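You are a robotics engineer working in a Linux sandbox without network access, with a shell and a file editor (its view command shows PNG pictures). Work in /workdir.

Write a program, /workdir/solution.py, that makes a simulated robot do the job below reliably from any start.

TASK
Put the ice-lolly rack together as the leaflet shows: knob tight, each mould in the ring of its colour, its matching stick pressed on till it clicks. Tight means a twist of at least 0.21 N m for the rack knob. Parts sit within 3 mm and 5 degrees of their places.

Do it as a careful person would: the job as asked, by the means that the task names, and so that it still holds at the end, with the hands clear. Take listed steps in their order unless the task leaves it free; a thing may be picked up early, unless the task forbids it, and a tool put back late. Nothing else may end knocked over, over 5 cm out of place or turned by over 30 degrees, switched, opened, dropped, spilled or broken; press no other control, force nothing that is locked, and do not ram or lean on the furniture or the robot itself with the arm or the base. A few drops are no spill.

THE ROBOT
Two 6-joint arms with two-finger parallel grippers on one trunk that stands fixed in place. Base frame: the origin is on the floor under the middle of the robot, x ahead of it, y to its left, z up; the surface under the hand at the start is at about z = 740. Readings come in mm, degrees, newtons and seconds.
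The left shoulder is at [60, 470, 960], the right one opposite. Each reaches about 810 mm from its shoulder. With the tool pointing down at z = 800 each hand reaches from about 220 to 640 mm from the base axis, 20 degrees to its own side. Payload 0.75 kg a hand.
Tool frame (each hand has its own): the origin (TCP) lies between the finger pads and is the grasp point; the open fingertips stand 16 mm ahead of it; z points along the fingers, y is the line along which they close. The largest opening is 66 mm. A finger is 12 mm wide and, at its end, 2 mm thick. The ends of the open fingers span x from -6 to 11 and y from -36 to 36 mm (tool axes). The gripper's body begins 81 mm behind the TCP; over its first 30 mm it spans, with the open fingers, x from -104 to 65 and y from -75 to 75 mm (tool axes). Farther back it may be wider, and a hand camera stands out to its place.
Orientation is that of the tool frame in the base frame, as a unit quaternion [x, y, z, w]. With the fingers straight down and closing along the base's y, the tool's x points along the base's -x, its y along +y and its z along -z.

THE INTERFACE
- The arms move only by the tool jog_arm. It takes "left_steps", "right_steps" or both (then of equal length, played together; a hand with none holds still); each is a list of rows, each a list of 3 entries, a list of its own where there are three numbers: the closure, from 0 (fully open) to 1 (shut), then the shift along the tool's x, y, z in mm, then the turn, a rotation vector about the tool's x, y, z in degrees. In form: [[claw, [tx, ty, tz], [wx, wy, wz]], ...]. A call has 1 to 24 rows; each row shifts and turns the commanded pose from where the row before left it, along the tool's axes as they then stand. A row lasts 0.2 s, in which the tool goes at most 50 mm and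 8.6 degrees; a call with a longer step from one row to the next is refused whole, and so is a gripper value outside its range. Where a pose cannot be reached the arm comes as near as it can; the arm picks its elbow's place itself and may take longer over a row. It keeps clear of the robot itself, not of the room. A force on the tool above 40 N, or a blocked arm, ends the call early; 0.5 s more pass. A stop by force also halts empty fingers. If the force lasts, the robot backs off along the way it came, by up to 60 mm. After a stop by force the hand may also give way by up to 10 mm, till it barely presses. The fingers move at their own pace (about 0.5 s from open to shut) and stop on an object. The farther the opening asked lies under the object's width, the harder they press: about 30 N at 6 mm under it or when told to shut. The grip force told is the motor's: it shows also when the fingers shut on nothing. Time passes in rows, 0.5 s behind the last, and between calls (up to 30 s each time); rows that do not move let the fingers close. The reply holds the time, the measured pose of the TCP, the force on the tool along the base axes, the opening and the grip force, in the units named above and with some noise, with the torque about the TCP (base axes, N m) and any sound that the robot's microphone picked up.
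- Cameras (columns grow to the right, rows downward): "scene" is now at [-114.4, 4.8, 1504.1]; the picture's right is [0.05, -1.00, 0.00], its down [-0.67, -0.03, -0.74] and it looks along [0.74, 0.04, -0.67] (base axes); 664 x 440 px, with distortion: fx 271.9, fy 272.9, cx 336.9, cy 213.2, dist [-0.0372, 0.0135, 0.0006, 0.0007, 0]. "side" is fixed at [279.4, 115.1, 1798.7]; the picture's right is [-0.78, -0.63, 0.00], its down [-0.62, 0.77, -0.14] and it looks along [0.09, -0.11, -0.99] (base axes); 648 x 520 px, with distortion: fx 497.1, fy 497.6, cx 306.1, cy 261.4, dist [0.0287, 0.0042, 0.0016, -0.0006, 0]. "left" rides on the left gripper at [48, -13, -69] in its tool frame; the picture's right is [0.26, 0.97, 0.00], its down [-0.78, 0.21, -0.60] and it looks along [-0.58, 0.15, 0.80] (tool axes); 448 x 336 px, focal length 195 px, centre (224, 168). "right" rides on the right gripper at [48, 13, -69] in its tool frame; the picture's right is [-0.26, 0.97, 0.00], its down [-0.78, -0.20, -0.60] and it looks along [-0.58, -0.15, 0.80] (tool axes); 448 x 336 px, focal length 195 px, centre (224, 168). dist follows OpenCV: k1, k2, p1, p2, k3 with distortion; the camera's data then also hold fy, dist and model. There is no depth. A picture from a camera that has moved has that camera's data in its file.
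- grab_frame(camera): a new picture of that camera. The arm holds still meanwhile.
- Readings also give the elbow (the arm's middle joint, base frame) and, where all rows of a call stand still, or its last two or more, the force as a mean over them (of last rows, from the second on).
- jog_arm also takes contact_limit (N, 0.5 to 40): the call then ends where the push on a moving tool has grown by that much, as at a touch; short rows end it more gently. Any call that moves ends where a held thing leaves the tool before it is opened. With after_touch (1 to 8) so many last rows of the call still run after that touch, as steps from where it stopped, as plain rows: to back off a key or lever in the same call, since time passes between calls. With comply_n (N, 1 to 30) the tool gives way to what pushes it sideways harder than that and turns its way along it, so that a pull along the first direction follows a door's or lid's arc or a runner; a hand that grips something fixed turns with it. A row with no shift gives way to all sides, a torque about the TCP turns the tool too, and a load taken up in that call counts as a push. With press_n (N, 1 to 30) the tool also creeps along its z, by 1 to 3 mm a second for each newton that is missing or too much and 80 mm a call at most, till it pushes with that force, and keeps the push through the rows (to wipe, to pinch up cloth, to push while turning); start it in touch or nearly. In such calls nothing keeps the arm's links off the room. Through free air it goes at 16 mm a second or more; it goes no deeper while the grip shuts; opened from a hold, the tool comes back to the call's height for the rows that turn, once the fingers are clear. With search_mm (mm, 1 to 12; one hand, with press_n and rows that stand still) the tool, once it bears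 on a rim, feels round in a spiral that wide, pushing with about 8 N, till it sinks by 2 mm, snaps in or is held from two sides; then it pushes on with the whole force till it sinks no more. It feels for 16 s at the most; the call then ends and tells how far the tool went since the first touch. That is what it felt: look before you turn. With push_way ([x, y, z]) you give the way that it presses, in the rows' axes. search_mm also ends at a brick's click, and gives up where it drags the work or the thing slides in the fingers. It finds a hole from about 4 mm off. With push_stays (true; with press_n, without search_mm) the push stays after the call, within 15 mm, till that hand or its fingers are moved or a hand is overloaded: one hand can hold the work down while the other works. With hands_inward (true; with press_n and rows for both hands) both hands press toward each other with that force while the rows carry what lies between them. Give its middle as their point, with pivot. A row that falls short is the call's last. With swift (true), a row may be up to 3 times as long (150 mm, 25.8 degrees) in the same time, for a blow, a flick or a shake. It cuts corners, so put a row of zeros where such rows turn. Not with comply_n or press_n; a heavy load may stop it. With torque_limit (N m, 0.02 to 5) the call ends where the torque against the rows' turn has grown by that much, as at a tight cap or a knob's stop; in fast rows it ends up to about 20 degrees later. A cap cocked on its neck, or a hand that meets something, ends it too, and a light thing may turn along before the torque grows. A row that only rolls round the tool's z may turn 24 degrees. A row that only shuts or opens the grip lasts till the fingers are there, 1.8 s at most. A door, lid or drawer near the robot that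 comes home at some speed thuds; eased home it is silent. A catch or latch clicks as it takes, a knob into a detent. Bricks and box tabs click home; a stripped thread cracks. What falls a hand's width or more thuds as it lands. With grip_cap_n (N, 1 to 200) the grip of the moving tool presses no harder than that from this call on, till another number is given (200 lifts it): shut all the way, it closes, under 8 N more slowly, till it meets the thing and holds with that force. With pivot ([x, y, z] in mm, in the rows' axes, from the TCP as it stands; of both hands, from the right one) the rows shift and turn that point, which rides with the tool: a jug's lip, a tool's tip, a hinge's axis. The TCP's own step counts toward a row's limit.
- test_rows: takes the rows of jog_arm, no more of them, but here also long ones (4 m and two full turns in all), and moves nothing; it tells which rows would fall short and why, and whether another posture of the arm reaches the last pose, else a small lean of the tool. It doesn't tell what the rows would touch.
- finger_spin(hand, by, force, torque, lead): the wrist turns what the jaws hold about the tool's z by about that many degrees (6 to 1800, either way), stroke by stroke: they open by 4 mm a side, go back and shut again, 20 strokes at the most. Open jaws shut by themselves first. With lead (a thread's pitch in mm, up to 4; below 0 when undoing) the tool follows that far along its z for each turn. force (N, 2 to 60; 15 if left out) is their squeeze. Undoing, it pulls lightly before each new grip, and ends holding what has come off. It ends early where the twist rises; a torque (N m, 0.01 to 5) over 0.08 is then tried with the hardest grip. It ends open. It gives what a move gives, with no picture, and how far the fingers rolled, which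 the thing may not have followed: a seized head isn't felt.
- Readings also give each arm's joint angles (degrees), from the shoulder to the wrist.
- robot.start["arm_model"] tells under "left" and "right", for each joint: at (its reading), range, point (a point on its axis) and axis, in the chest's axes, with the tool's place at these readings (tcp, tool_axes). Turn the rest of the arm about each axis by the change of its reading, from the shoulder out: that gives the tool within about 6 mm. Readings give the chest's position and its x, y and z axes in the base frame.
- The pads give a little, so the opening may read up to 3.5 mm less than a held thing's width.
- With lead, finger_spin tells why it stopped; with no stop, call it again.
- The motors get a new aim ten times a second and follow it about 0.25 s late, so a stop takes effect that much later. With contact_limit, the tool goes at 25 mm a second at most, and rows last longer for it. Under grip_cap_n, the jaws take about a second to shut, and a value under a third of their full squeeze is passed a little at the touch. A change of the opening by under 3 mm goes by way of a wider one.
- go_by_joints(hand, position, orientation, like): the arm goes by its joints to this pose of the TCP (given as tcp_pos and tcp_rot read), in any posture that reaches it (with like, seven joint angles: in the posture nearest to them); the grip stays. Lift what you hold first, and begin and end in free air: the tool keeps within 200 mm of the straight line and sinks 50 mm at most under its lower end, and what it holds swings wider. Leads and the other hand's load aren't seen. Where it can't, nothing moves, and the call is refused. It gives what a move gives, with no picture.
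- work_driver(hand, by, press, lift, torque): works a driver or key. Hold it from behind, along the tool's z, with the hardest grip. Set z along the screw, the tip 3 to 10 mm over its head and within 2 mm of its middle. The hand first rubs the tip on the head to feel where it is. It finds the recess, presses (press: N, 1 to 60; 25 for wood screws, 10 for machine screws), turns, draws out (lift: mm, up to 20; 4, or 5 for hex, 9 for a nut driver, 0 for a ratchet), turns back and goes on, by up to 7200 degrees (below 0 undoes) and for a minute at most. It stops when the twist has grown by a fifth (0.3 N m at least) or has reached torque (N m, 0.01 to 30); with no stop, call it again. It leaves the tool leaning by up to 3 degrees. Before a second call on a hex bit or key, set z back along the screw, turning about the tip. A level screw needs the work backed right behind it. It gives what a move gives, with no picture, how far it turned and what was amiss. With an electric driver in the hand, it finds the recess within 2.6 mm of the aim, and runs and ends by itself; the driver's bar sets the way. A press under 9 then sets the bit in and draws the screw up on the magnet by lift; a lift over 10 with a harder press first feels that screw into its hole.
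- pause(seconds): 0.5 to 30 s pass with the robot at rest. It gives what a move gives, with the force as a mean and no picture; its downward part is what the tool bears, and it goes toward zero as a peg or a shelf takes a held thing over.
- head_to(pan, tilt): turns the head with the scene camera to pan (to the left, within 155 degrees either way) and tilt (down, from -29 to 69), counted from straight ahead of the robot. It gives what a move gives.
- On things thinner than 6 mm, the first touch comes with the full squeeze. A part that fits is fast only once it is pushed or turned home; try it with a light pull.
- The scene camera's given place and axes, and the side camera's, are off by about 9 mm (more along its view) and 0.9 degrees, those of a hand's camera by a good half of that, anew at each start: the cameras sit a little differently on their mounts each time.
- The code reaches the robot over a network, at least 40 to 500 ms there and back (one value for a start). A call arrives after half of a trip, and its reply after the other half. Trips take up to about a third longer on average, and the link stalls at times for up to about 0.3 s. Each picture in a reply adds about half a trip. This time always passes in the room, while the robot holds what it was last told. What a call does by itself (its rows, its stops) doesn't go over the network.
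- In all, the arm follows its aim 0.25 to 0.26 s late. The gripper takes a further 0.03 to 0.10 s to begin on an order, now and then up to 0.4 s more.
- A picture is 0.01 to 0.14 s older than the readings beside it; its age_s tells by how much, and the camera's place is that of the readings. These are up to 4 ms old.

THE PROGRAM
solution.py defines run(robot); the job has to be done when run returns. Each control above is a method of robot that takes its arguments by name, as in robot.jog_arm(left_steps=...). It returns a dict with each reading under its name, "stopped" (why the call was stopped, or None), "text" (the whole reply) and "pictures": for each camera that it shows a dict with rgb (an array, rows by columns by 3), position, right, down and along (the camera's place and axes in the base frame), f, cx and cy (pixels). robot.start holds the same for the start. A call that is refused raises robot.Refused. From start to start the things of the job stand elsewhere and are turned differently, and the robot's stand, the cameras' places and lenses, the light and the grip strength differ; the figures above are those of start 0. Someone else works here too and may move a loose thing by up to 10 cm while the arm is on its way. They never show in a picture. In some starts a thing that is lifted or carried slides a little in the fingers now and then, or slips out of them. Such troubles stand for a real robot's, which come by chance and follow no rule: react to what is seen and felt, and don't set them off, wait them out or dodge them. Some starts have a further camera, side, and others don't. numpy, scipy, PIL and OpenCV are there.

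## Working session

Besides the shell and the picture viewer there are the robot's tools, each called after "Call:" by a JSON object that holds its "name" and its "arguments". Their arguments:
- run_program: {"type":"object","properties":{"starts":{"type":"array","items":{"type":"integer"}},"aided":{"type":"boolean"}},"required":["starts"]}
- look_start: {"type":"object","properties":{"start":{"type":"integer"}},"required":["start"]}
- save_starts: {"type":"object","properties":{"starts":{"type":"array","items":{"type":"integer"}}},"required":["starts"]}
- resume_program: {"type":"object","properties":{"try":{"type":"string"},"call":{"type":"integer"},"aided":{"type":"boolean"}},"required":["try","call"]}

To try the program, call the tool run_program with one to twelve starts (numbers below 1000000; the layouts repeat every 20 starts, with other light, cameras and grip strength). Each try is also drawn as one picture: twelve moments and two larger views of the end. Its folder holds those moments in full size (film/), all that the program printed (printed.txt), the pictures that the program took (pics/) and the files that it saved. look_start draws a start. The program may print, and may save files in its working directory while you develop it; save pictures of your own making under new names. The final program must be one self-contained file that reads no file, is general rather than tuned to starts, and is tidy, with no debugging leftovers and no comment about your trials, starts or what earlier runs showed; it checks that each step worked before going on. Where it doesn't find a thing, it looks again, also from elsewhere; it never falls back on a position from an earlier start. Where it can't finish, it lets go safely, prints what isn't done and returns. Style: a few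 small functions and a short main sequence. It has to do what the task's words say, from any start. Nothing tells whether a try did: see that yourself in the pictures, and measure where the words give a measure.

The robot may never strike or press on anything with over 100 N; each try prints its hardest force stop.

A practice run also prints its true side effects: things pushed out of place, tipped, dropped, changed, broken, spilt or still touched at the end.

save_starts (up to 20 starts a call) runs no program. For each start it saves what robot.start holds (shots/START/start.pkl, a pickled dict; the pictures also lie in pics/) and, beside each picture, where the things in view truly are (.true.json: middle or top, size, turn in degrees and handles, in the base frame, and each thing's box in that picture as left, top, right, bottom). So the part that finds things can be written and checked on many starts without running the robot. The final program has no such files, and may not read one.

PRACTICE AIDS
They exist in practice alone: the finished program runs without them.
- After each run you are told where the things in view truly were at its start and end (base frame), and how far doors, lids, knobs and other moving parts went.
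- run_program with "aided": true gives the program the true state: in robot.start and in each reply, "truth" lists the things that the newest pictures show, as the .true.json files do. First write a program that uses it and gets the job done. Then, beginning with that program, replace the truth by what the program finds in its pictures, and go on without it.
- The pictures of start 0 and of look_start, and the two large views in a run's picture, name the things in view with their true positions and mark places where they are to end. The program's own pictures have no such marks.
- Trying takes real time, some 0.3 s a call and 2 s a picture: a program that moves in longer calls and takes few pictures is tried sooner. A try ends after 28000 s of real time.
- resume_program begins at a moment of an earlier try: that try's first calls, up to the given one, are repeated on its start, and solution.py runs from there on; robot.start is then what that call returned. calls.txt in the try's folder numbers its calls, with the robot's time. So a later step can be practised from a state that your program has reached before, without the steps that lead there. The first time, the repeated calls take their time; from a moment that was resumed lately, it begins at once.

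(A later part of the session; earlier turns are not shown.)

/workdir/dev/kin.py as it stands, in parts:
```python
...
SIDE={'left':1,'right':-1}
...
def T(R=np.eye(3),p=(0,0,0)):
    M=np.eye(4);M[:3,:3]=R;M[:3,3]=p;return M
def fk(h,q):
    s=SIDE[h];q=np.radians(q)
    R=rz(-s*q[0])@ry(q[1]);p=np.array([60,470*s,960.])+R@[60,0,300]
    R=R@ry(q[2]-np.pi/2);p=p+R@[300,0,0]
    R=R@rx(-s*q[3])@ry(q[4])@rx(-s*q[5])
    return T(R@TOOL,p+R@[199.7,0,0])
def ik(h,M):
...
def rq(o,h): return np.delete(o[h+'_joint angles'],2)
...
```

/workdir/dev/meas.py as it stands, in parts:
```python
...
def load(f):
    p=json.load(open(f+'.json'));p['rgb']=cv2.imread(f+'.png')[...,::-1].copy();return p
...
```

View /workdir/v/a.png

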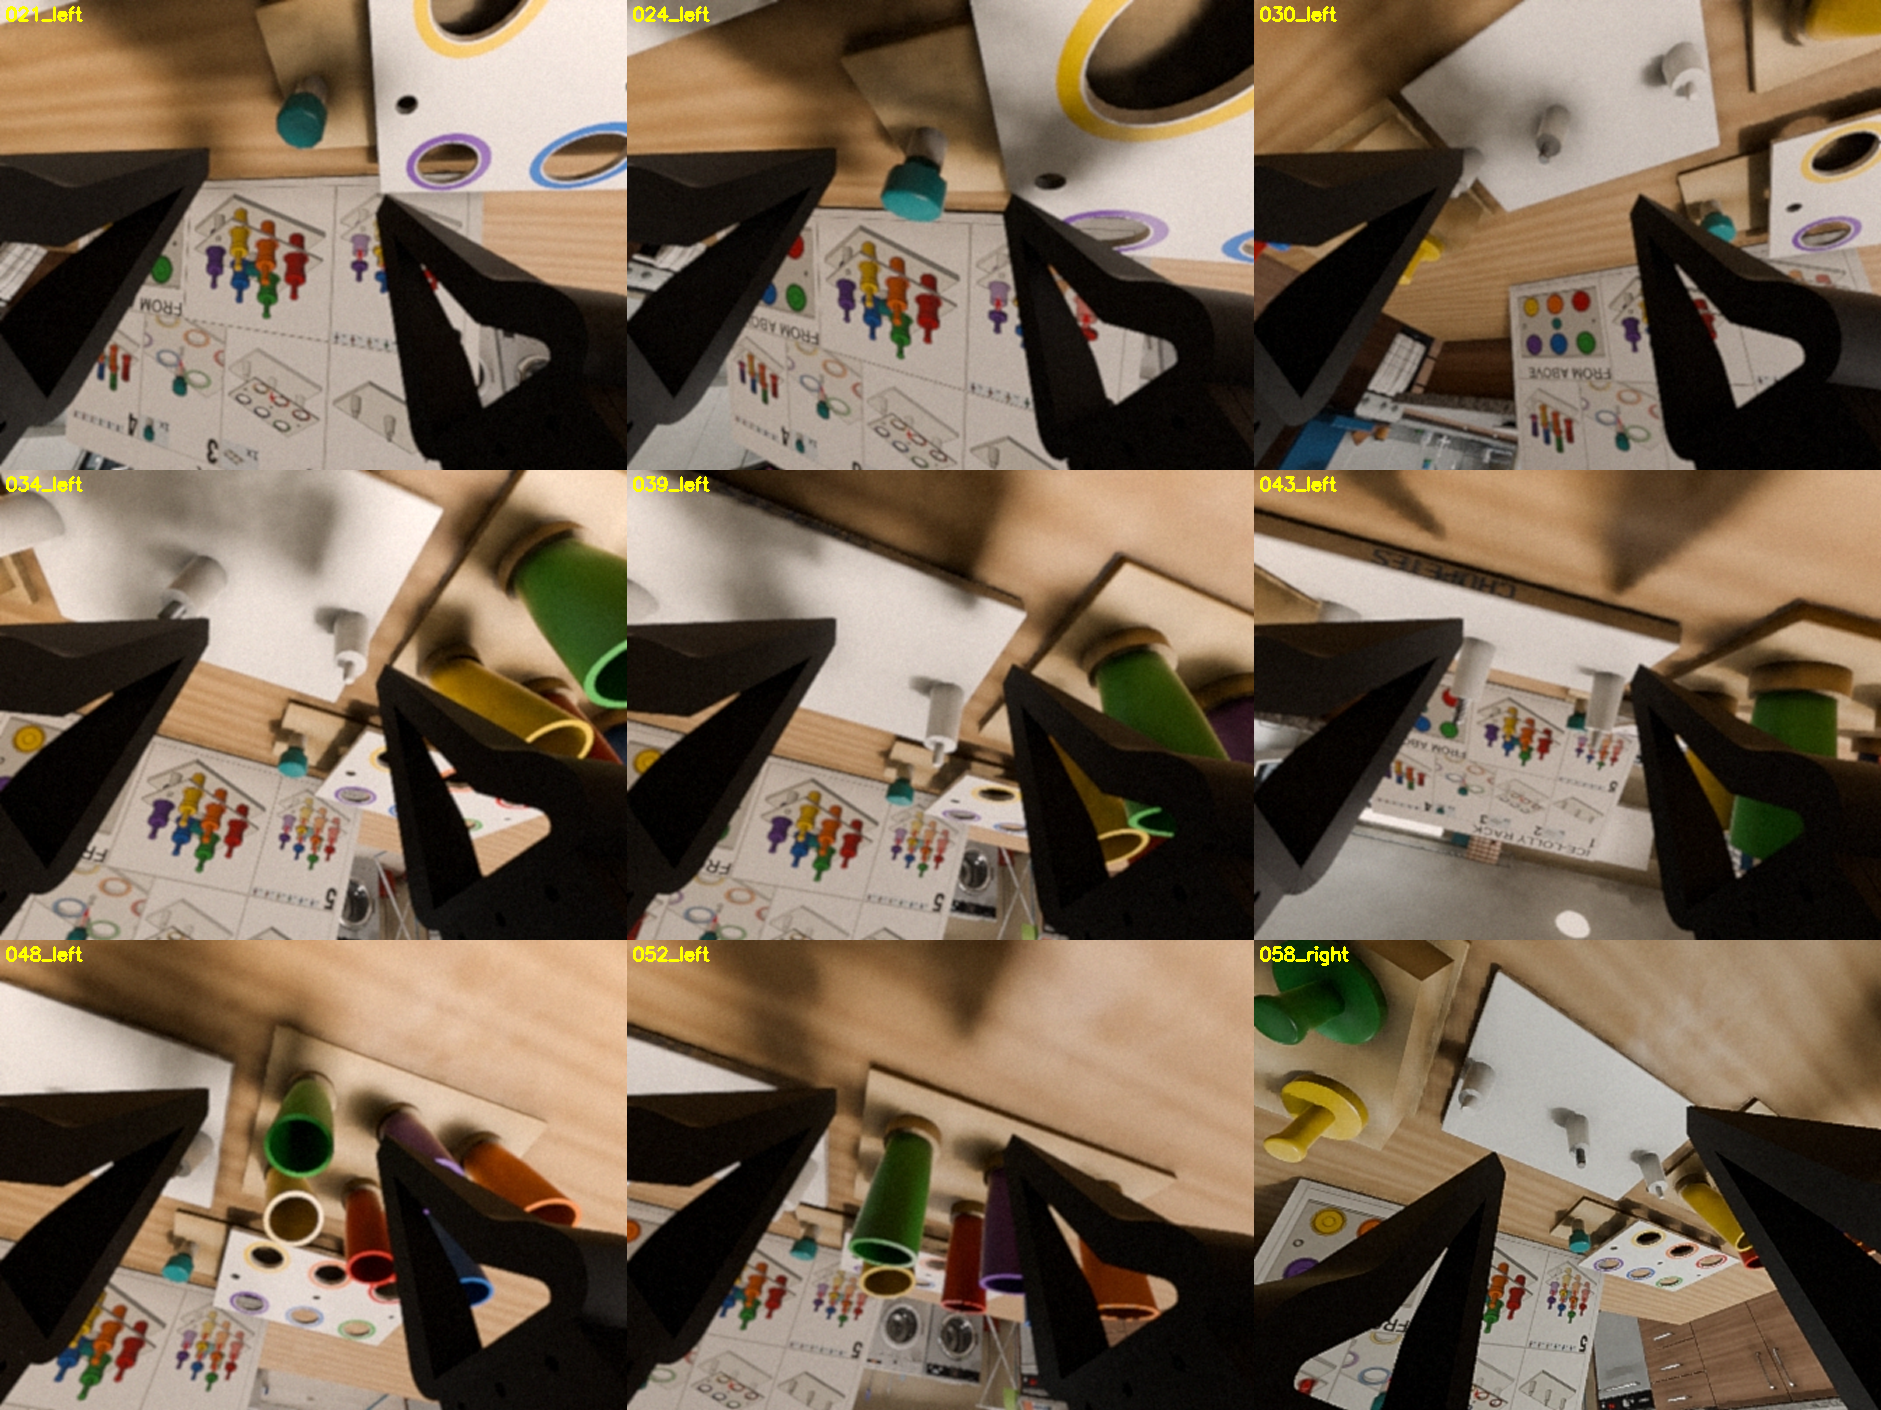

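View /workdir/v/b.png

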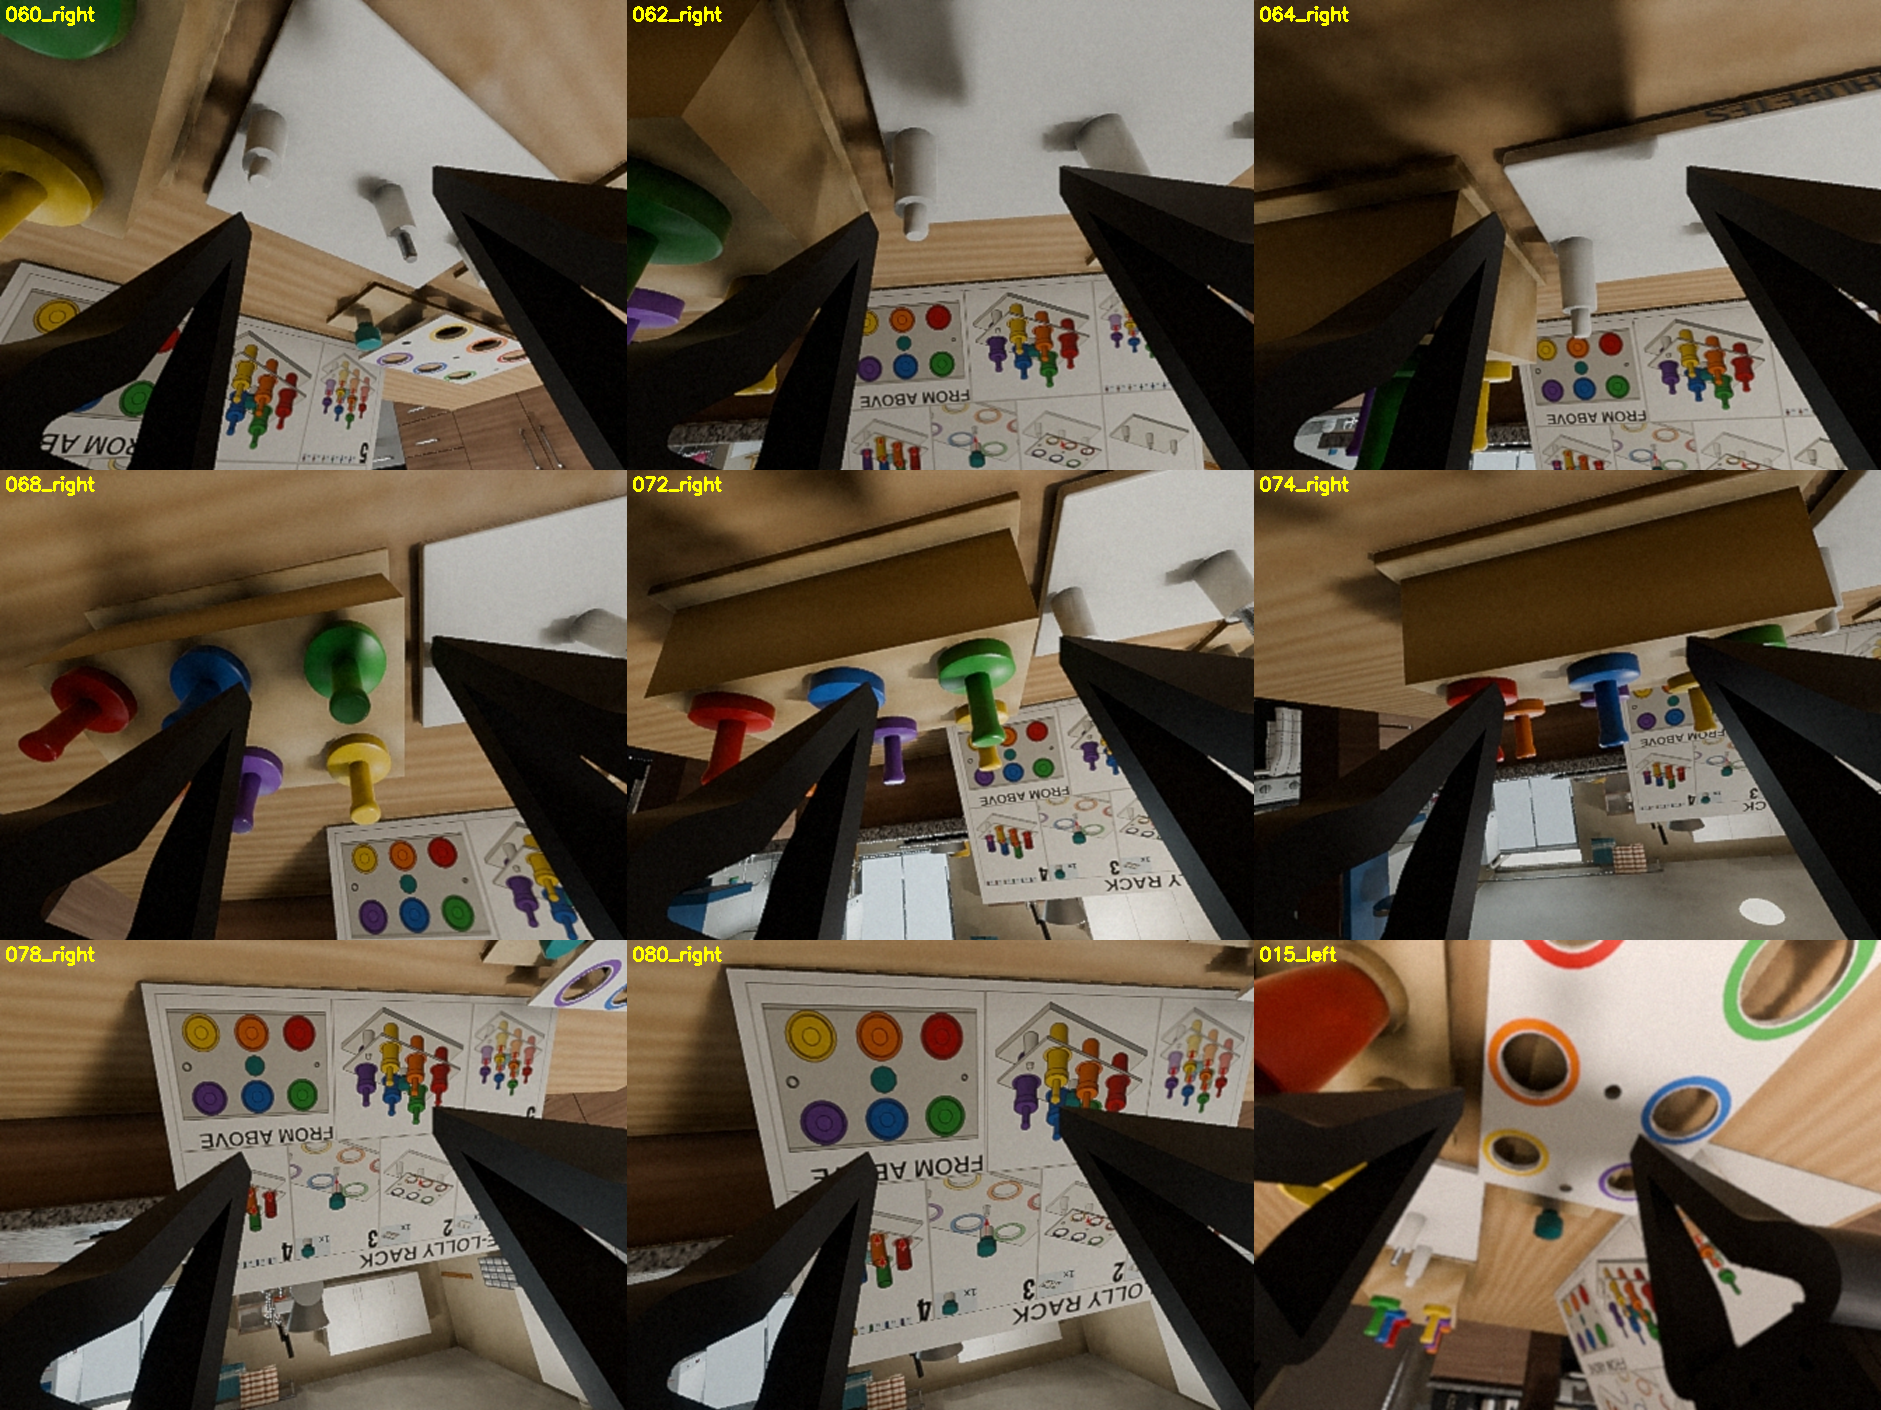

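```bash
cd /workdir/dev; cat > k1.py <<'E'
import pickle,numpy as np
from kin import *
np.set_printoptions(precision=2,suppress=True,linewidth=200)
def jac(h,q):
    M=fk(h,q);J=[]
    for j in range(6):
        d=np.zeros(6);d[j]=1e-3;N=fk(h,q+d)
        J.append(np.r_[(N[:3,3]-M[:3,3])/1000,Rot.from_matrix(N[:3,:3]@M[:3,:3].T).as_rotvec()]/np.radians(1e-3))
    return np.array(J).T
for run in ['003_start0','004_start0','004_start8','004_start12']:
    L=pickle.load(open(f'../runs/{run}/log.pkl','rb'))
    for h in SIDE:
        E=[];Tq=[];Q=[]
        for l in L:
            if l[0]=='jog' and l[1]==h:
                o=l[3];q=rq(o,h);qc=ik(h,l[2])
                if qc is None or 'out of reach' in o['text']: break
                w=np.r_[o[h+'_wrist_force'],o[h+'_ft_torque']]
                E.append(qc-q);Tq.append(-jac(h,q).T@w);Q.append(q)
        E=np.array(E);Tq=np.array(Tq)
        print(run,h,len(E))
        if len(E)<8: continue
        for j in range(6):
            A=np.c_[E[:,j],np.ones(len(E))];c=np.linalg.lstsq(A,Tq[:,j],rcond=None)[0]
            print('  j',j,'K,c',c,'res',np.std(A@c-Tq[:,j]).round(3),'range tq',Tq[:,j].min().round(2),Tq[:,j].max().round(2),'e',E[:,j].min().round(2),E[:,j].max().round(2))
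        if run=='004_start0' and h=='left':
            for e,t,q in zip(E,Tq,Q): print(q,e,t)
E
python3 k1.py; tail -n 30 ../runs/004_start0/calls.txt | cut -c1-200 | head -5; python3 - <<'E'
import pickle
L=pickle.load(open('/workdir/runs/004_start0/log.pkl','rb'))
print([l for l in L if l[0]=='jog'][-2][3]['text'])
E
```

```text
003_start0 left 26
  j 0 K,c [ 0.79 -0.11] res 0.47 range tq -0.91 0.93 e -0.34 0.33
  j 1 K,c [-0.32 -1.05] res 1.987 range tq -4.36 2.62 e -2.75 0.73
  j 2 K,c [ 5.19 -2.2 ] res 2.54 range tq -6.28 5.92 e -1.09 1.36
  j 3 K,c [-0.28 -0.08] res 0.179 range tq -0.43 0.47 e -1.79 0.19
  j 4 K,c [-1.48 -0.62] res 2.96 range tq -5.08 5.35 e -1.35 0.83
  j 5 K,c [-0.03 -0.  ] res 0.047 range tq -0.12 0.09 e -0.38 1.22
003_start0 right 15
  j 0 K,c [-1.9  -0.17] res 0.555 range tq -1.41 0.64 e -0.25 0.37
  j 1 K,c [-0.04 -1.04] res 1.591 range tq -3.64 2.5 e -2.13 0.68
  j 2 K,c [ 6.13 -1.7 ] res 2.452 range tq -6.07 5.04 e -0.51 1.2
  j 3 K,c [-0.32 -0.1 ] res 0.243 range tq -0.72 0.49 e -1.62 0.2
  j 4 K,c [2.7  0.99] res 2.677 range tq -4.17 4.12 e -1.0 0.36
  j 5 K,c [-0.01 -0.02] res 0.031 range tq -0.06 0.06 e -0.41 1.21
004_start0 left 35
  j 0 K,c [ 2.37 -0.43] res 0.376 range tq -1.06 0.91 e -0.09 0.41
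  j 1 K,c [-0.54 -0.57] res 0.963 range tq -2.15 2.73 e -2.14 0.71
  j 2 K,c [ 8.86 -0.11] res 2.275 range tq -5.79 5.44 e -0.64 1.01
  j 3 K,c [0.44 0.29] res 0.142 range tq -0.35 0.38 e -1.05 -0.2
  j 4 K,c [-5.6  -0.62] res 2.386 range tq -3.73 3.87 e -0.87 0.23
  j 5 K,c [ 0.18 -0.07] res 0.045 range tq -0.1 0.11 e -0.11 0.69
[ 32.2  -5.4 108.5   0.2  77.6  32.2] [-0.   -0.99  0.43 -0.2  -0.14 -0.  ] [-0.17  0.17  3.91 -0.02  2.39 -0.02]
[ 31.8  -5.7 108.9   0.5  77.3  31.9] [ 0.4  -0.69  0.03 -0.5   0.16  0.3 ] [-0.45  0.17  3.97 -0.17  2.22 -0.  ]
[ 31.8  -5.8 109.    0.5  77.3  31.9] [ 0.4  -0.59 -0.07 -0.5   0.16  0.3 ] [-0.01  0.29  3.24 -0.05  1.74 -0.  ]
[ 31.8  -5.8 109.    0.5  77.3  31.9] [ 0.4  -0.59 -0.07 -0.5   0.16  0.3 ] [ 0.1  -0.62  2.38 -0.02  2.01 -0.03]
[ 31.8  -5.8 109.    0.5  77.3  31.9] [ 0.4  -0.59 -0.07 -0.5   0.16  0.3 ] [ 0.06 -0.74  1.99  0.02  1.56  0.03]
[27.1 31.8 69.4 -3.9 64.6 18.8] [ 0.12  0.46 -0.36 -0.97 -0.17 -0.02] [-0.3  -2.06 -5.34 -0.35 -3.37 -0.06]
[26.7 35.9 69.3 -4.  60.1 18.8] [ 0.01  0.36  0.61 -0.95 -0.57 -0.11] [-0.28  2.73  2.41 -0.1   0.66 -0.05]
[26.9 36.3 69.3 -3.8 60.1 18.8] [ 0.31  0.46  0.11 -0.65 -0.07  0.39] [ 0.91  0.69 -1.2   0.38 -1.11  0.07]
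[27.5 36.6 69.3 -3.6 60.4 19.3] [ 0.21  0.66 -0.39 -0.35  0.13  0.39] [ 0.64 -0.72 -3.54  0.26 -2.45  0.1 ]
[27.9 37.3 68.9 -2.9 60.9 19.9] [ 0.31  0.46 -0.49 -0.55  0.13  0.29] [ 0.79 -1.78 -5.43  0.17 -3.51  0.05]
[28.3 37.7 68.4 -2.3 61.5 20.2] [ 0.41  0.56 -0.49 -0.65  0.03  0.49] [ 0.56 -2.15 -5.79  0.21 -3.67  0.06]
[28.8 37.8 68.3 -2.2 61.6 20.6] [ 0.16  0.71 -0.64 -0.5   0.18  0.34] [ 0.08 -1.52 -4.92 -0.02 -3.32  0.01]
[28.9 38.3 67.8 -1.8 62.  20.7] [ 0.31  0.46 -0.39 -0.65  0.03  0.49] [ 0.34 -1.53 -5.36  0.03 -3.6  -0.01]
[29.  38.4 67.6 -1.8 62.2 20.7] [ 0.21  0.36 -0.19 -0.65 -0.17  0.49] [ 0.26 -1.21 -4.21  0.01 -2.84 -0.  ]
[29.  38.4 67.5 -1.8 62.2 20.7] [ 0.21  0.36 -0.09 -0.65 -0.17  0.49] [ 0.59 -0.22 -2.93  0.12 -2.23 -0.02]
[29.  38.4 67.4 -1.8 62.2 20.7] [ 0.21  0.36  0.01 -0.65 -0.17  0.49] [ 0.29 -0.52 -2.57  0.05 -1.8   0.02]
[28.7 38.4 67.5 -2.  61.9 20.5] [ 0.01 -0.14  0.41 -0.95 -0.37  0.19] [-0.1   1.18  1.94 -0.11  0.93 -0.09]
[28.3 38.4 68.  -2.9 61.5 20.3] [-0.09 -0.64  0.41 -0.55 -0.47 -0.11] [-1.    1.19  2.69 -0.23  1.55 -0.01]
[27.6 38.4 68.4 -2.9 61.  19.6] [ 0.11 -1.14  0.51 -1.05 -0.47  0.09] [-0.39  1.07  4.22 -0.09  2.81 -0.03]
[27.2 38.4 68.8 -3.5 60.6 19. ] [ 0.01 -1.64  0.61 -0.95 -0.57  0.19] [-0.82  1.02  5.07 -0.24  3.5  -0.07]
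[26.7 38.2 69.4 -4.  60.  18.7] [ 0.01 -1.94  0.51 -0.95 -0.47 -0.01] [-0.68  0.39  5.1  -0.2   3.75 -0.07]
[26.3 37.5 70.4 -4.7 59.2 18.1] [-0.09 -1.74  0.01 -0.75 -0.17  0.09] [-0.67  0.7   5.44 -0.18  3.87 -0.09]
[25.8 37.3 70.4 -5.  59.1 17.8] [-0.09 -2.04  0.51 -0.95 -0.57 -0.11] [-1.06  0.31  4.6  -0.32  3.38 -0.07]
[25.3 36.7 71.  -5.4 58.4 17. ] [-0.09 -1.94  0.41 -1.05 -0.37  0.19] [-0.52  0.42  5.13 -0.1   3.7  -0.1 ]
[25.  36.5 71.2 -5.8 58.3 16.9] [-0.04 -1.99  0.46 -0.9  -0.52  0.04] [-0.55  0.11  4.54 -0.14  3.33 -0.07]
[24.7 36.2 71.5 -6.  58.  16.4] [ 0.01 -1.94  0.41 -0.95 -0.47  0.29] [-0.61  0.38  5.1  -0.14  3.69 -0.09]
[24.7 36.1 71.6 -6.  58.  16.4] [ 0.01 -1.84  0.31 -0.95 -0.47  0.29] [-0.82  0.23  4.4  -0.19  3.2  -0.06]
[24.7 36.  71.7 -6.1 57.9 16.4] [ 0.01 -1.74  0.21 -0.85 -0.37  0.29] [ 0.03 -0.21  3.37  0.04  2.57 -0.04]
[24.7 35.9 71.7 -6.1 57.9 16.3] [ 0.01 -1.64  0.21 -0.85 -0.37  0.39] [-0.36 -0.74  2.67 -0.14  2.27 -0.07]
[28.6 37.8 68.3 -2.6 61.6 20.3] [ 0.11  0.46 -0.39 -0.35 -0.07  0.39] [ 0.59 -1.65 -5.16  0.2  -3.37  0.03]
[24.8 36.1 71.7 -6.  57.6 16.8] [-0.09 -1.84  0.21 -0.95 -0.07 -0.11] [-0.81  0.22  4.98 -0.18  3.66 -0.08]
[28.4 37.8 68.4 -2.4 61.3 20. ] [ 0.31  0.46 -0.49 -0.55  0.23  0.69] [ 0.49 -1.99 -5.76  0.23 -3.73  0.11]
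[24.8 36.4 70.9 -6.  58.4 16.7] [-0.09 -2.14  1.01 -0.95 -0.87 -0.01] [-0.43  0.67  5.28 -0.07  3.72 -0.08]
[28.4 37.9 68.  -2.4 61.9 20.2] [ 0.31  0.36 -0.09 -0.55 -0.37  0.49] [ 0.66 -1.75 -5.34  0.27 -3.48  0.08]
[24.7 36.4 71.2 -5.9 58.3 16.5] [ 0.01 -2.14  0.71 -1.05 -0.77  0.19] [-0.69  0.08  4.75 -0.17  3.56 -0.1 ]
004_start0 right 7
004_start8 left 35
  j 0 K,c [ 0.54 -0.1 ] res 0.425 range tq -0.96 0.84 e -0.29 0.4
  j 1 K,c [-0.8  -0.84] res 1.13 range tq -2.72 2.38 e -2.44 0.86
  j 2 K,c [ 6.96 -2.26] res 2.868 range tq -6.24 5.55 e -1.06 1.51
  j 3 K,c [0.25 0.07] res 0.118 range tq -0.37 0.21 e -0.75 0.15
  j 4 K,c [-6.82 -3.09] res 2.085 range tq -3.82 3.88 e -1.17 0.23
  j 5 K,c [ 0.17 -0.03] res 0.038 range tq -0.09 0.09 e -0.31 0.49
004_start8 right 7
004_start12 left 35
  j 0 K,c [ 2.39 -0.26] res 0.301 range tq -0.97 0.69 e -0.2 0.31
  j 1 K,c [-0.26 -0.46] res 0.95 range tq -1.99 1.97 e -3.04 0.56
  j 2 K,c [ 5.88 -0.89] res 3.114 range tq -5.3 5.34 e -0.19 1.81
  j 3 K,c [0.37 0.17] res 0.127 range tq -0.27 0.25 e -0.97 -0.2
  j 4 K,c [-4.76 -0.87] res 2.251 range tq -3.4 3.87 e -1.07 0.16
  j 5 K,c [ 0.16 -0.04] res 0.046 range tq -0.11 0.1 e -0.41 0.59
004_start12 right 7
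48 38.1 s jog_arm
49 38.2 s grab_frame
50 40.9 s pause
51 43.6 s pause
52 46.2 s pause
clock: 72.8
left_tcp_pos: [577.0, 252.2, 885.5]
left_tcp_rot: [0.091, 0.987, 0.0, 0.135]
left_wrist_force: [8.6, -5.0, -3.9]
left_ft_torque: [0.01, 0.09, 0.02]
left_grip_width: 66.1
left_grip_force: 0.0
left_joint angles: [24.6, 36.0, 0.0, 71.4, -5.9, 58.2, 16.5]
left_elbow: [263.9, 376.0, 1167.8]
right_tcp_pos: [494.7, -88.2, 789.4]
right_tcp_rot: [-0.176, 0.969, 0.034, 0.17]
right_wrist_force: [-16.8, -13.6, 5.0]
right_ft_torque: [0.18, -0.14, -0.01]
right_grip_width: 0.0
right_grip_force: 23.1
right_joint angles: [43.9, 45.4, 0.0, 74.8, -11.3, 41.7, 30.5]
right_elbow: [244.0, -293.0, 1128.0]
right joints allow a turn about the tool's z of: [140.0, -200.0]
chest position: [-0.1, -0.0, 960.1]
chest axes: [[1.0, 0.0, 0.0001], [0.0, 1.0, 0.0], [-0.0001, 0.0, 1.0]]
head pan, tilt: [2.9, 42.4]
```

```bash
cd /workdir/dev; cat > k2.py <<'E'
import pickle,numpy as np
from kin import *
np.set_printoptions(precision=2,suppress=True,linewidth=200)
def wr(M): return M[:3,3]-199.7*M[:3,2]
def jac(h,q):
    M=fk(h,q);J=[]
    for j in range(6):
        d=np.zeros(6);d[j]=1e-3;N=fk(h,q+d)
        J.append(np.r_[(wr(N)-wr(M))/1000,Rot.from_matrix(N[:3,:3]@M[:3,:3].T).as_rotvec()]/np.radians(1e-3))
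    return np.array(J).T
for run in ['003_start0','004_start0','004_start8','004_start12']:
    L=pickle.load(open(f'../runs/{run}/log.pkl','rb'))
    for h in SIDE:
        E=[];Tq=[];Q=[];W=[]
        for l in L:
            if l[0]=='jog' and l[1]==h:
                o=l[3];q=rq(o,h);qc=ik(h,l[2])
                if qc is None or 'out of reach' in o['text']: break
                w=np.r_[o[h+'_wrist_force'],o[h+'_ft_torque']]
                E.append(qc-q);Tq.append(-jac(h,q).T@w);Q.append(q);M=fk(h,q);W.append([wr(M)[:2]-[60,470*SIDE[h]]])
        E=np.array(E);Tq=np.array(Tq);Q=np.array(Q)
        print(run,h,len(E))
        if len(E)<8: continue
        r=np.linalg.norm(np.array(W)[:,0],axis=1)/1000
        for j in range(6):
            A=np.c_[Tq[:,j],np.ones(len(E)),r];c=np.linalg.lstsq(A,E[:,j],rcond=None)[0]
            print('  j',j,'1/K,c,r',c,'res',np.std(A@c-E[:,j]).round(3),'range tq',Tq[:,j].min().round(2),Tq[:,j].max().round(2),'e',E[:,j].min().round(2),E[:,j].max().round(2))
        if run=='003_start0':
            for e,t,q,rr in zip(E,Tq,Q,r): print(q.round(),rr.round(2),e,t)
E
python3 k2.py
```

```text
003_start0 left 26
  j 0 1/K,c,r [ 0.31 -0.16  0.29] res 0.155 range tq -0.67 0.73 e -0.34 0.33
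  j 1 1/K,c,r [ 0.49  1.12 -3.07] res 0.214 range tq -3.88 2.24 e -2.75 0.73
  j 2 1/K,c,r [0.41 0.02 0.77] res 0.352 range tq -2.21 1.92 e -1.09 1.36
  j 3 1/K,c,r [ 3.02 -1.28  1.51] res 0.365 range tq -0.14 0.12 e -1.79 0.19
  j 4 1/K,c,r [ 1.67  0.74 -2.13] res 0.338 range tq -0.34 0.34 e -1.35 0.83
  j 5 1/K,c,r [-2.01  1.01 -1.71] res 0.401 range tq -0.12 0.09 e -0.38 1.22
[26. 45. 50.  0. 85. 26.] 0.55 [-0.06  0.16  0.18 -0.3  -0.44  0.14] [-0.27  1.3  -0.67  0.12 -0.12 -0.  ]
[24. 56. 38.  0. 86. 24.] 0.58 [-0.04  0.34 -0.29 -0.5   0.04  0.06] [ 0.18  1.4  -1.    0.05  0.28 -0.07]
[25. 55. 48. -4. 69. 26.] 0.57 [ 0.27 -2.17  1.14 -0.93 -1.09  0.71] [ 0.73 -2.65  0.98 -0.08 -0.23 -0.02]
[28. 55. 46.  1. 64. -1.] 0.58 [ 0.19 -0.16  0.38 -0.16 -0.81 -0.26] [ 0.68  1.46 -1.39  0.12 -0.03  0.02]
[ 21.  55.  49.   1.  78. -39.] 0.57 [-0.13 -2.75  1.36 -0.6  -0.31 -0.23] [-0.39 -3.88  0.65 -0.08  0.33 -0.04]
[ 20.  55.  46.  10.  76. -72.] 0.57 [-0.11  0.01 -0.01 -0.4  -0.13 -0.14] [-0.28  1.67 -0.35  0.09 -0.18  0.  ]
[22. 57. 40.  1. 82. 82.] 0.58 [-0.03  0.45 -0.45 -0.7   0.3   0.37] [ 0.59  2.24 -0.76  0.09  0.34  0.07]
[25. 43. 63. -1. 61.  6.] 0.54 [ 0.09 -2.37  0.96 -0.33 -0.93 -0.17] [ 0.11 -3.75  1.    0.12 -0.33  0.04]
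[34. 56. 43. -2. 57.  5.] 0.58 [ 0.2   0.15  0.12 -0.59 -0.98 -0.04] [-0.31  1.87 -1.18 -0.08 -0.34 -0.07]
[34. 55. 58.  1. 34. -2.] 0.56 [-0.28 -2.2   1.26  0.05 -1.35 -0.19] [-0.51 -2.85  1.2   0.07 -0.17  0.05]
[34. 48. 79.  5. 11. -5.] 0.5 [-0.24 -2.12  1.35 -0.27 -1.3  -0.3 ] [-0.57 -2.92  1.49  0.04 -0.31  0.04]
[33. 45. 62.  5. 45. -9.] 0.54 [-0.08 -1.67 -1.09 -0.64  0.83 -0.17] [-0.39 -3.43 -1.98 -0.08  0.12 -0.04]
[47. 45. 54. -0. 66.  2.] 0.55 [ 0.21 -0.5   0.04 -0.33 -0.23  0.29] [ 0.49  0.07 -1.77 -0.05  0.24 -0.01]
[47. 47. 57. -0. 61.  2.] 0.55 [ 0.11  0.23  1.17 -0.26 -0.99  0.07] [ 0.47  1.55  1.02 -0.1  -0.33 -0.01]
[ 49.  47.  61. -12.  62.  53.] 0.55 [ 0.15  0.05  0.41 -0.71  0.23  0.64] [ 0.48  1.19  1.54 -0.08  0.32  0.  ]
[ 51.  43.  76. -24.  39.  48.] 0.51 [ 0.09 -2.03  0.67 -0.49 -0.53 -0.28] [ 0.3  -3.64  1.34 -0.14 -0.25 -0.12]
[ 54.  43.  77. -21.  50.  66.] 0.51 [ 0.05  0.42  0.15  0.07 -0.07  0.24] [ 0.13  1.88 -1.22  0.08  0.29  0.09]
[ 57.  43.  83. -35.  39.  73.] 0.49 [ 0.32 -0.2   0.82 -1.26 -0.47  0.99] [ 0.17  0.94  1.92 -0.05 -0.23 -0.02]
[ 65.  43.  95. -80.  39. 120.] 0.45 [ 0.26 -0.44  0.88 -1.49  0.26  1.22] [ 0.54 -0.3   1.37 -0.11  0.3  -0.1 ]
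[ 59.  33.  83. -20.  58.  68.] 0.48 [-0.25 -1.67 -0.18  0.19 -0.05 -0.38] [-0.44 -2.89 -1.94  0.1   0.28  0.04]
[44. 25. 92. -0. 64. 44.] 0.45 [-0.31 -1.59  0.65  0.1   0.04 -0.21] [ 0.14 -2.83  1.43  0.06  0.3   0.01]
[41. 29. 86.  0. 64. 41.] 0.47 [-0.17  0.73 -0.4  -0.1  -0.13 -0.07] [-0.67  1.07 -2.21  0.05  0.07  0.  ]
[ 54.  17. 109. -22.  45.  69.] 0.39 [ 0.33 -1.54  0.94 -0.91 -0.72  0.76] [ 0.16 -2.72  1.19 -0.08 -0.23 -0.06]
[ 52.  24. 110. -27.  37.  73.] 0.39 [-0.34  0.64  0.08 -0.5  -0.58  0.07] [-0.19  1.36 -0.98 -0.06 -0.25 -0.04]
[ 49.  18. 127. -57.  26. 100.] 0.32 [-0.31 -1.17  0.9  -1.79 -0.21  0.88] [-0.08 -2.57  1.3  -0.04 -0.25 -0.04]
[ 32.  -3. 116.   0.  67.  32.] 0.32 [-0.   -0.95 -0.64 -0.3   0.58  0.2 ] [-0.26 -1.9  -1.75  0.09  0.15 -0.  ]
003_start0 right 15
  j 0 1/K,c,r [-0.05  0.36 -0.75] res 0.185 range tq -0.49 0.34 e -0.25 0.37
  j 1 1/K,c,r [ 0.48  0.52 -1.82] res 0.207 range tq -4.01 2.2 e -2.13 0.68
  j 2 1/K,c,r [0.33 0.31 0.05] res 0.272 range tq -2.05 1.72 e -0.51 1.2
  j 3 1/K,c,r [ 3.87 -1.09  1.69] res 0.453 range tq -0.09 0.06 e -1.62 0.2
  j 4 1/K,c,r [ 0.96  0.28 -1.09] res 0.219 range tq -0.34 0.37 e -1.0 0.36
  j 5 1/K,c,r [-4.04  0.85 -1.53] res 0.459 range tq -0.06 0.06 e -0.41 1.21
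[ 15. -13. 116.   0.  77.  14.] 0.28 [-0.17 -1.18  0.48 -0.3  -0.1   0.13] [-0.18 -2.4   1.61  0.05 -0.34 -0.03]
[50. 36. 67. -1. 67.  5.] 0.52 [ 0.09  0.68 -0.51  0.01  0.06 -0.33] [ 0.34  1.93 -1.52 -0.07  0.27 -0.03]
[44. 44. 63.  0. 63. -0.] 0.54 [-0.25  0.13  0.47  0.15 -1.   -0.41] [ 0.31  2.2  -1.65  0.02 -0.31 -0.02]
[ 50.  42.  76. -22.  46.  52.] 0.51 [ 0.19 -2.13  0.74 -0.65 -0.33  0.66] [-0.25 -4.01  1.24 -0.09 -0.28 -0.06]
[ 55.  42.  84. -29.  45.  74.] 0.49 [ 0.23 -1.91  0.89 -0.5  -0.29  0.66] [ 0.01 -2.34  1.72 -0.08 -0.33 -0.05]
[53. 36. 74. -9. 67. 56.] 0.51 [-0.15 -1.99 -0.41  0.16  0.23  0.04] [ 0.33 -3.41 -1.89  0.04  0.26 -0.04]
[39. 33. 79. -0. 69. 39.] 0.49 [-0.25 -2.03  0.72  0.2   0.22 -0.35] [ 0.25 -3.76  1.27 -0.01  0.35 -0.03]
[ 50.  18. 105. -20.  47.  63.] 0.4 [ 0.37 -1.87  1.2  -0.94 -0.71  0.82] [-0.24 -3.29  1.36 -0.05 -0.24 -0.03]
[ 52.  21. 110. -41.  37.  83.] 0.39 [ 0.28  0.63  0.77 -1.   -0.49  0.76] [ 0.13  1.67  1.56 -0.01 -0.24  0.01]
[ 53.  16. 131. -85.  34. 128.] 0.3 [ 0.17 -1.4   1.1  -1.62  0.14  1.21] [ 0.28 -2.96  1.42 -0.03  0.37 -0.03]
[ 53.   6. 130. -71.  37. 110.] 0.3 [ 0.07 -1.33 -0.23  0.14  0.12 -0.08] [ 0.   -2.65 -2.05  0.04  0.37  0.06]
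[ 36.  36.  66. -16.  40.  25.] 0.52 [-0.17  0.6  -0.42 -0.4  -0.22  0.24] [-0.44  1.77 -1.82  0.02  0.23  0.  ]
[ 33.  49.  52. -12.  40.  20.] 0.56 [-0.09  0.5  -0.44 -0.72 -0.19  0.42] [-0.07  1.57 -1.82 -0.01  0.32 -0.04]
[ 33.  21.  87. -12.  57.  38.] 0.45 [-0.05 -1.96  0.73 -0.38  0.28  0.39] [-0.49 -3.31  1.5   0.06  0.34  0.04]
[ 32.  -5. 108.   0.  77. -58.] 0.32 [ 0.2  -1.19  0.53 -0.1   0.36 -0.3 ] [ 0.1  -2.83  1.14 -0.06  0.31 -0.02]
004_start0 left 35
  j 0 1/K,c,r [ 0.29  0.74 -1.22] res 0.107 range tq -0.85 0.75 e -0.09 0.41
  j 1 1/K,c,r [ 0.44  1.48 -3.57] res 0.149 range tq -3.73 2.34 e -2.14 0.71
  j 2 1/K,c,r [ 0.33 -0.87  1.9 ] res 0.178 range tq -1.83 1.42 e -0.64 1.01
  j 3 1/K,c,r [ 1.87 -0.1  -1.2 ] res 0.118 range tq -0.12 0.14 e -1.05 -0.2
  j 4 1/K,c,r [ 0.77  0.99 -2.34] res 0.177 range tq -0.35 0.31 e -0.87 0.23
  j 5 1/K,c,r [2.32 0.16 0.26] res 0.159 range tq -0.1 0.11 e -0.11 0.69
004_start0 right 7
004_start8 left 35
  j 0 1/K,c,r [ 0.14  1.07 -2.19] res 0.136 range tq -0.68 0.75 e -0.29 0.4
  j 1 1/K,c,r [ 0.45  1.79 -4.53] res 0.23 range tq -3.53 2.25 e -2.44 0.86
  j 2 1/K,c,r [0.29 0.31 0.21] res 0.306 range tq -2.09 1.54 e -1.06 1.51
  j 3 1/K,c,r [ 2.04 -0.28 -0.1 ] res 0.226 range tq -0.15 0.14 e -0.75 0.15
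  j 4 1/K,c,r [ 0.58 -1.11  1.34] res 0.212 range tq -0.43 0.41 e -1.17 0.23
  j 5 1/K,c,r [ 2.58  0.58 -0.92] res 0.135 range tq -0.09 0.09 e -0.31 0.49
004_start8 right 7
004_start12 left 35
  j 0 1/K,c,r [ 0.31 -0.08  0.29] res 0.118 range tq -0.52 0.5 e -0.2 0.31
  j 1 1/K,c,r [ 0.48  1.49 -3.83] res 0.206 range tq -4.09 2.26 e -3.04 0.56
  j 2 1/K,c,r [ 0.23 -0.8   2.21] res 0.328 range tq -1.64 1.29 e -0.19 1.81
  j 3 1/K,c,r [ 1.76  0.12 -1.38] res 0.132 range tq -0.15 0.14 e -0.97 -0.2
  j 4 1/K,c,r [ 0.74  0.69 -1.91] res 0.24 range tq -0.39 0.36 e -1.07 0.16
  j 5 1/K,c,r [ 3.48 -0.83  2.02] res 0.15 range tq -0.11 0.1 e -0.41 0.59
004_start12 right 7
```

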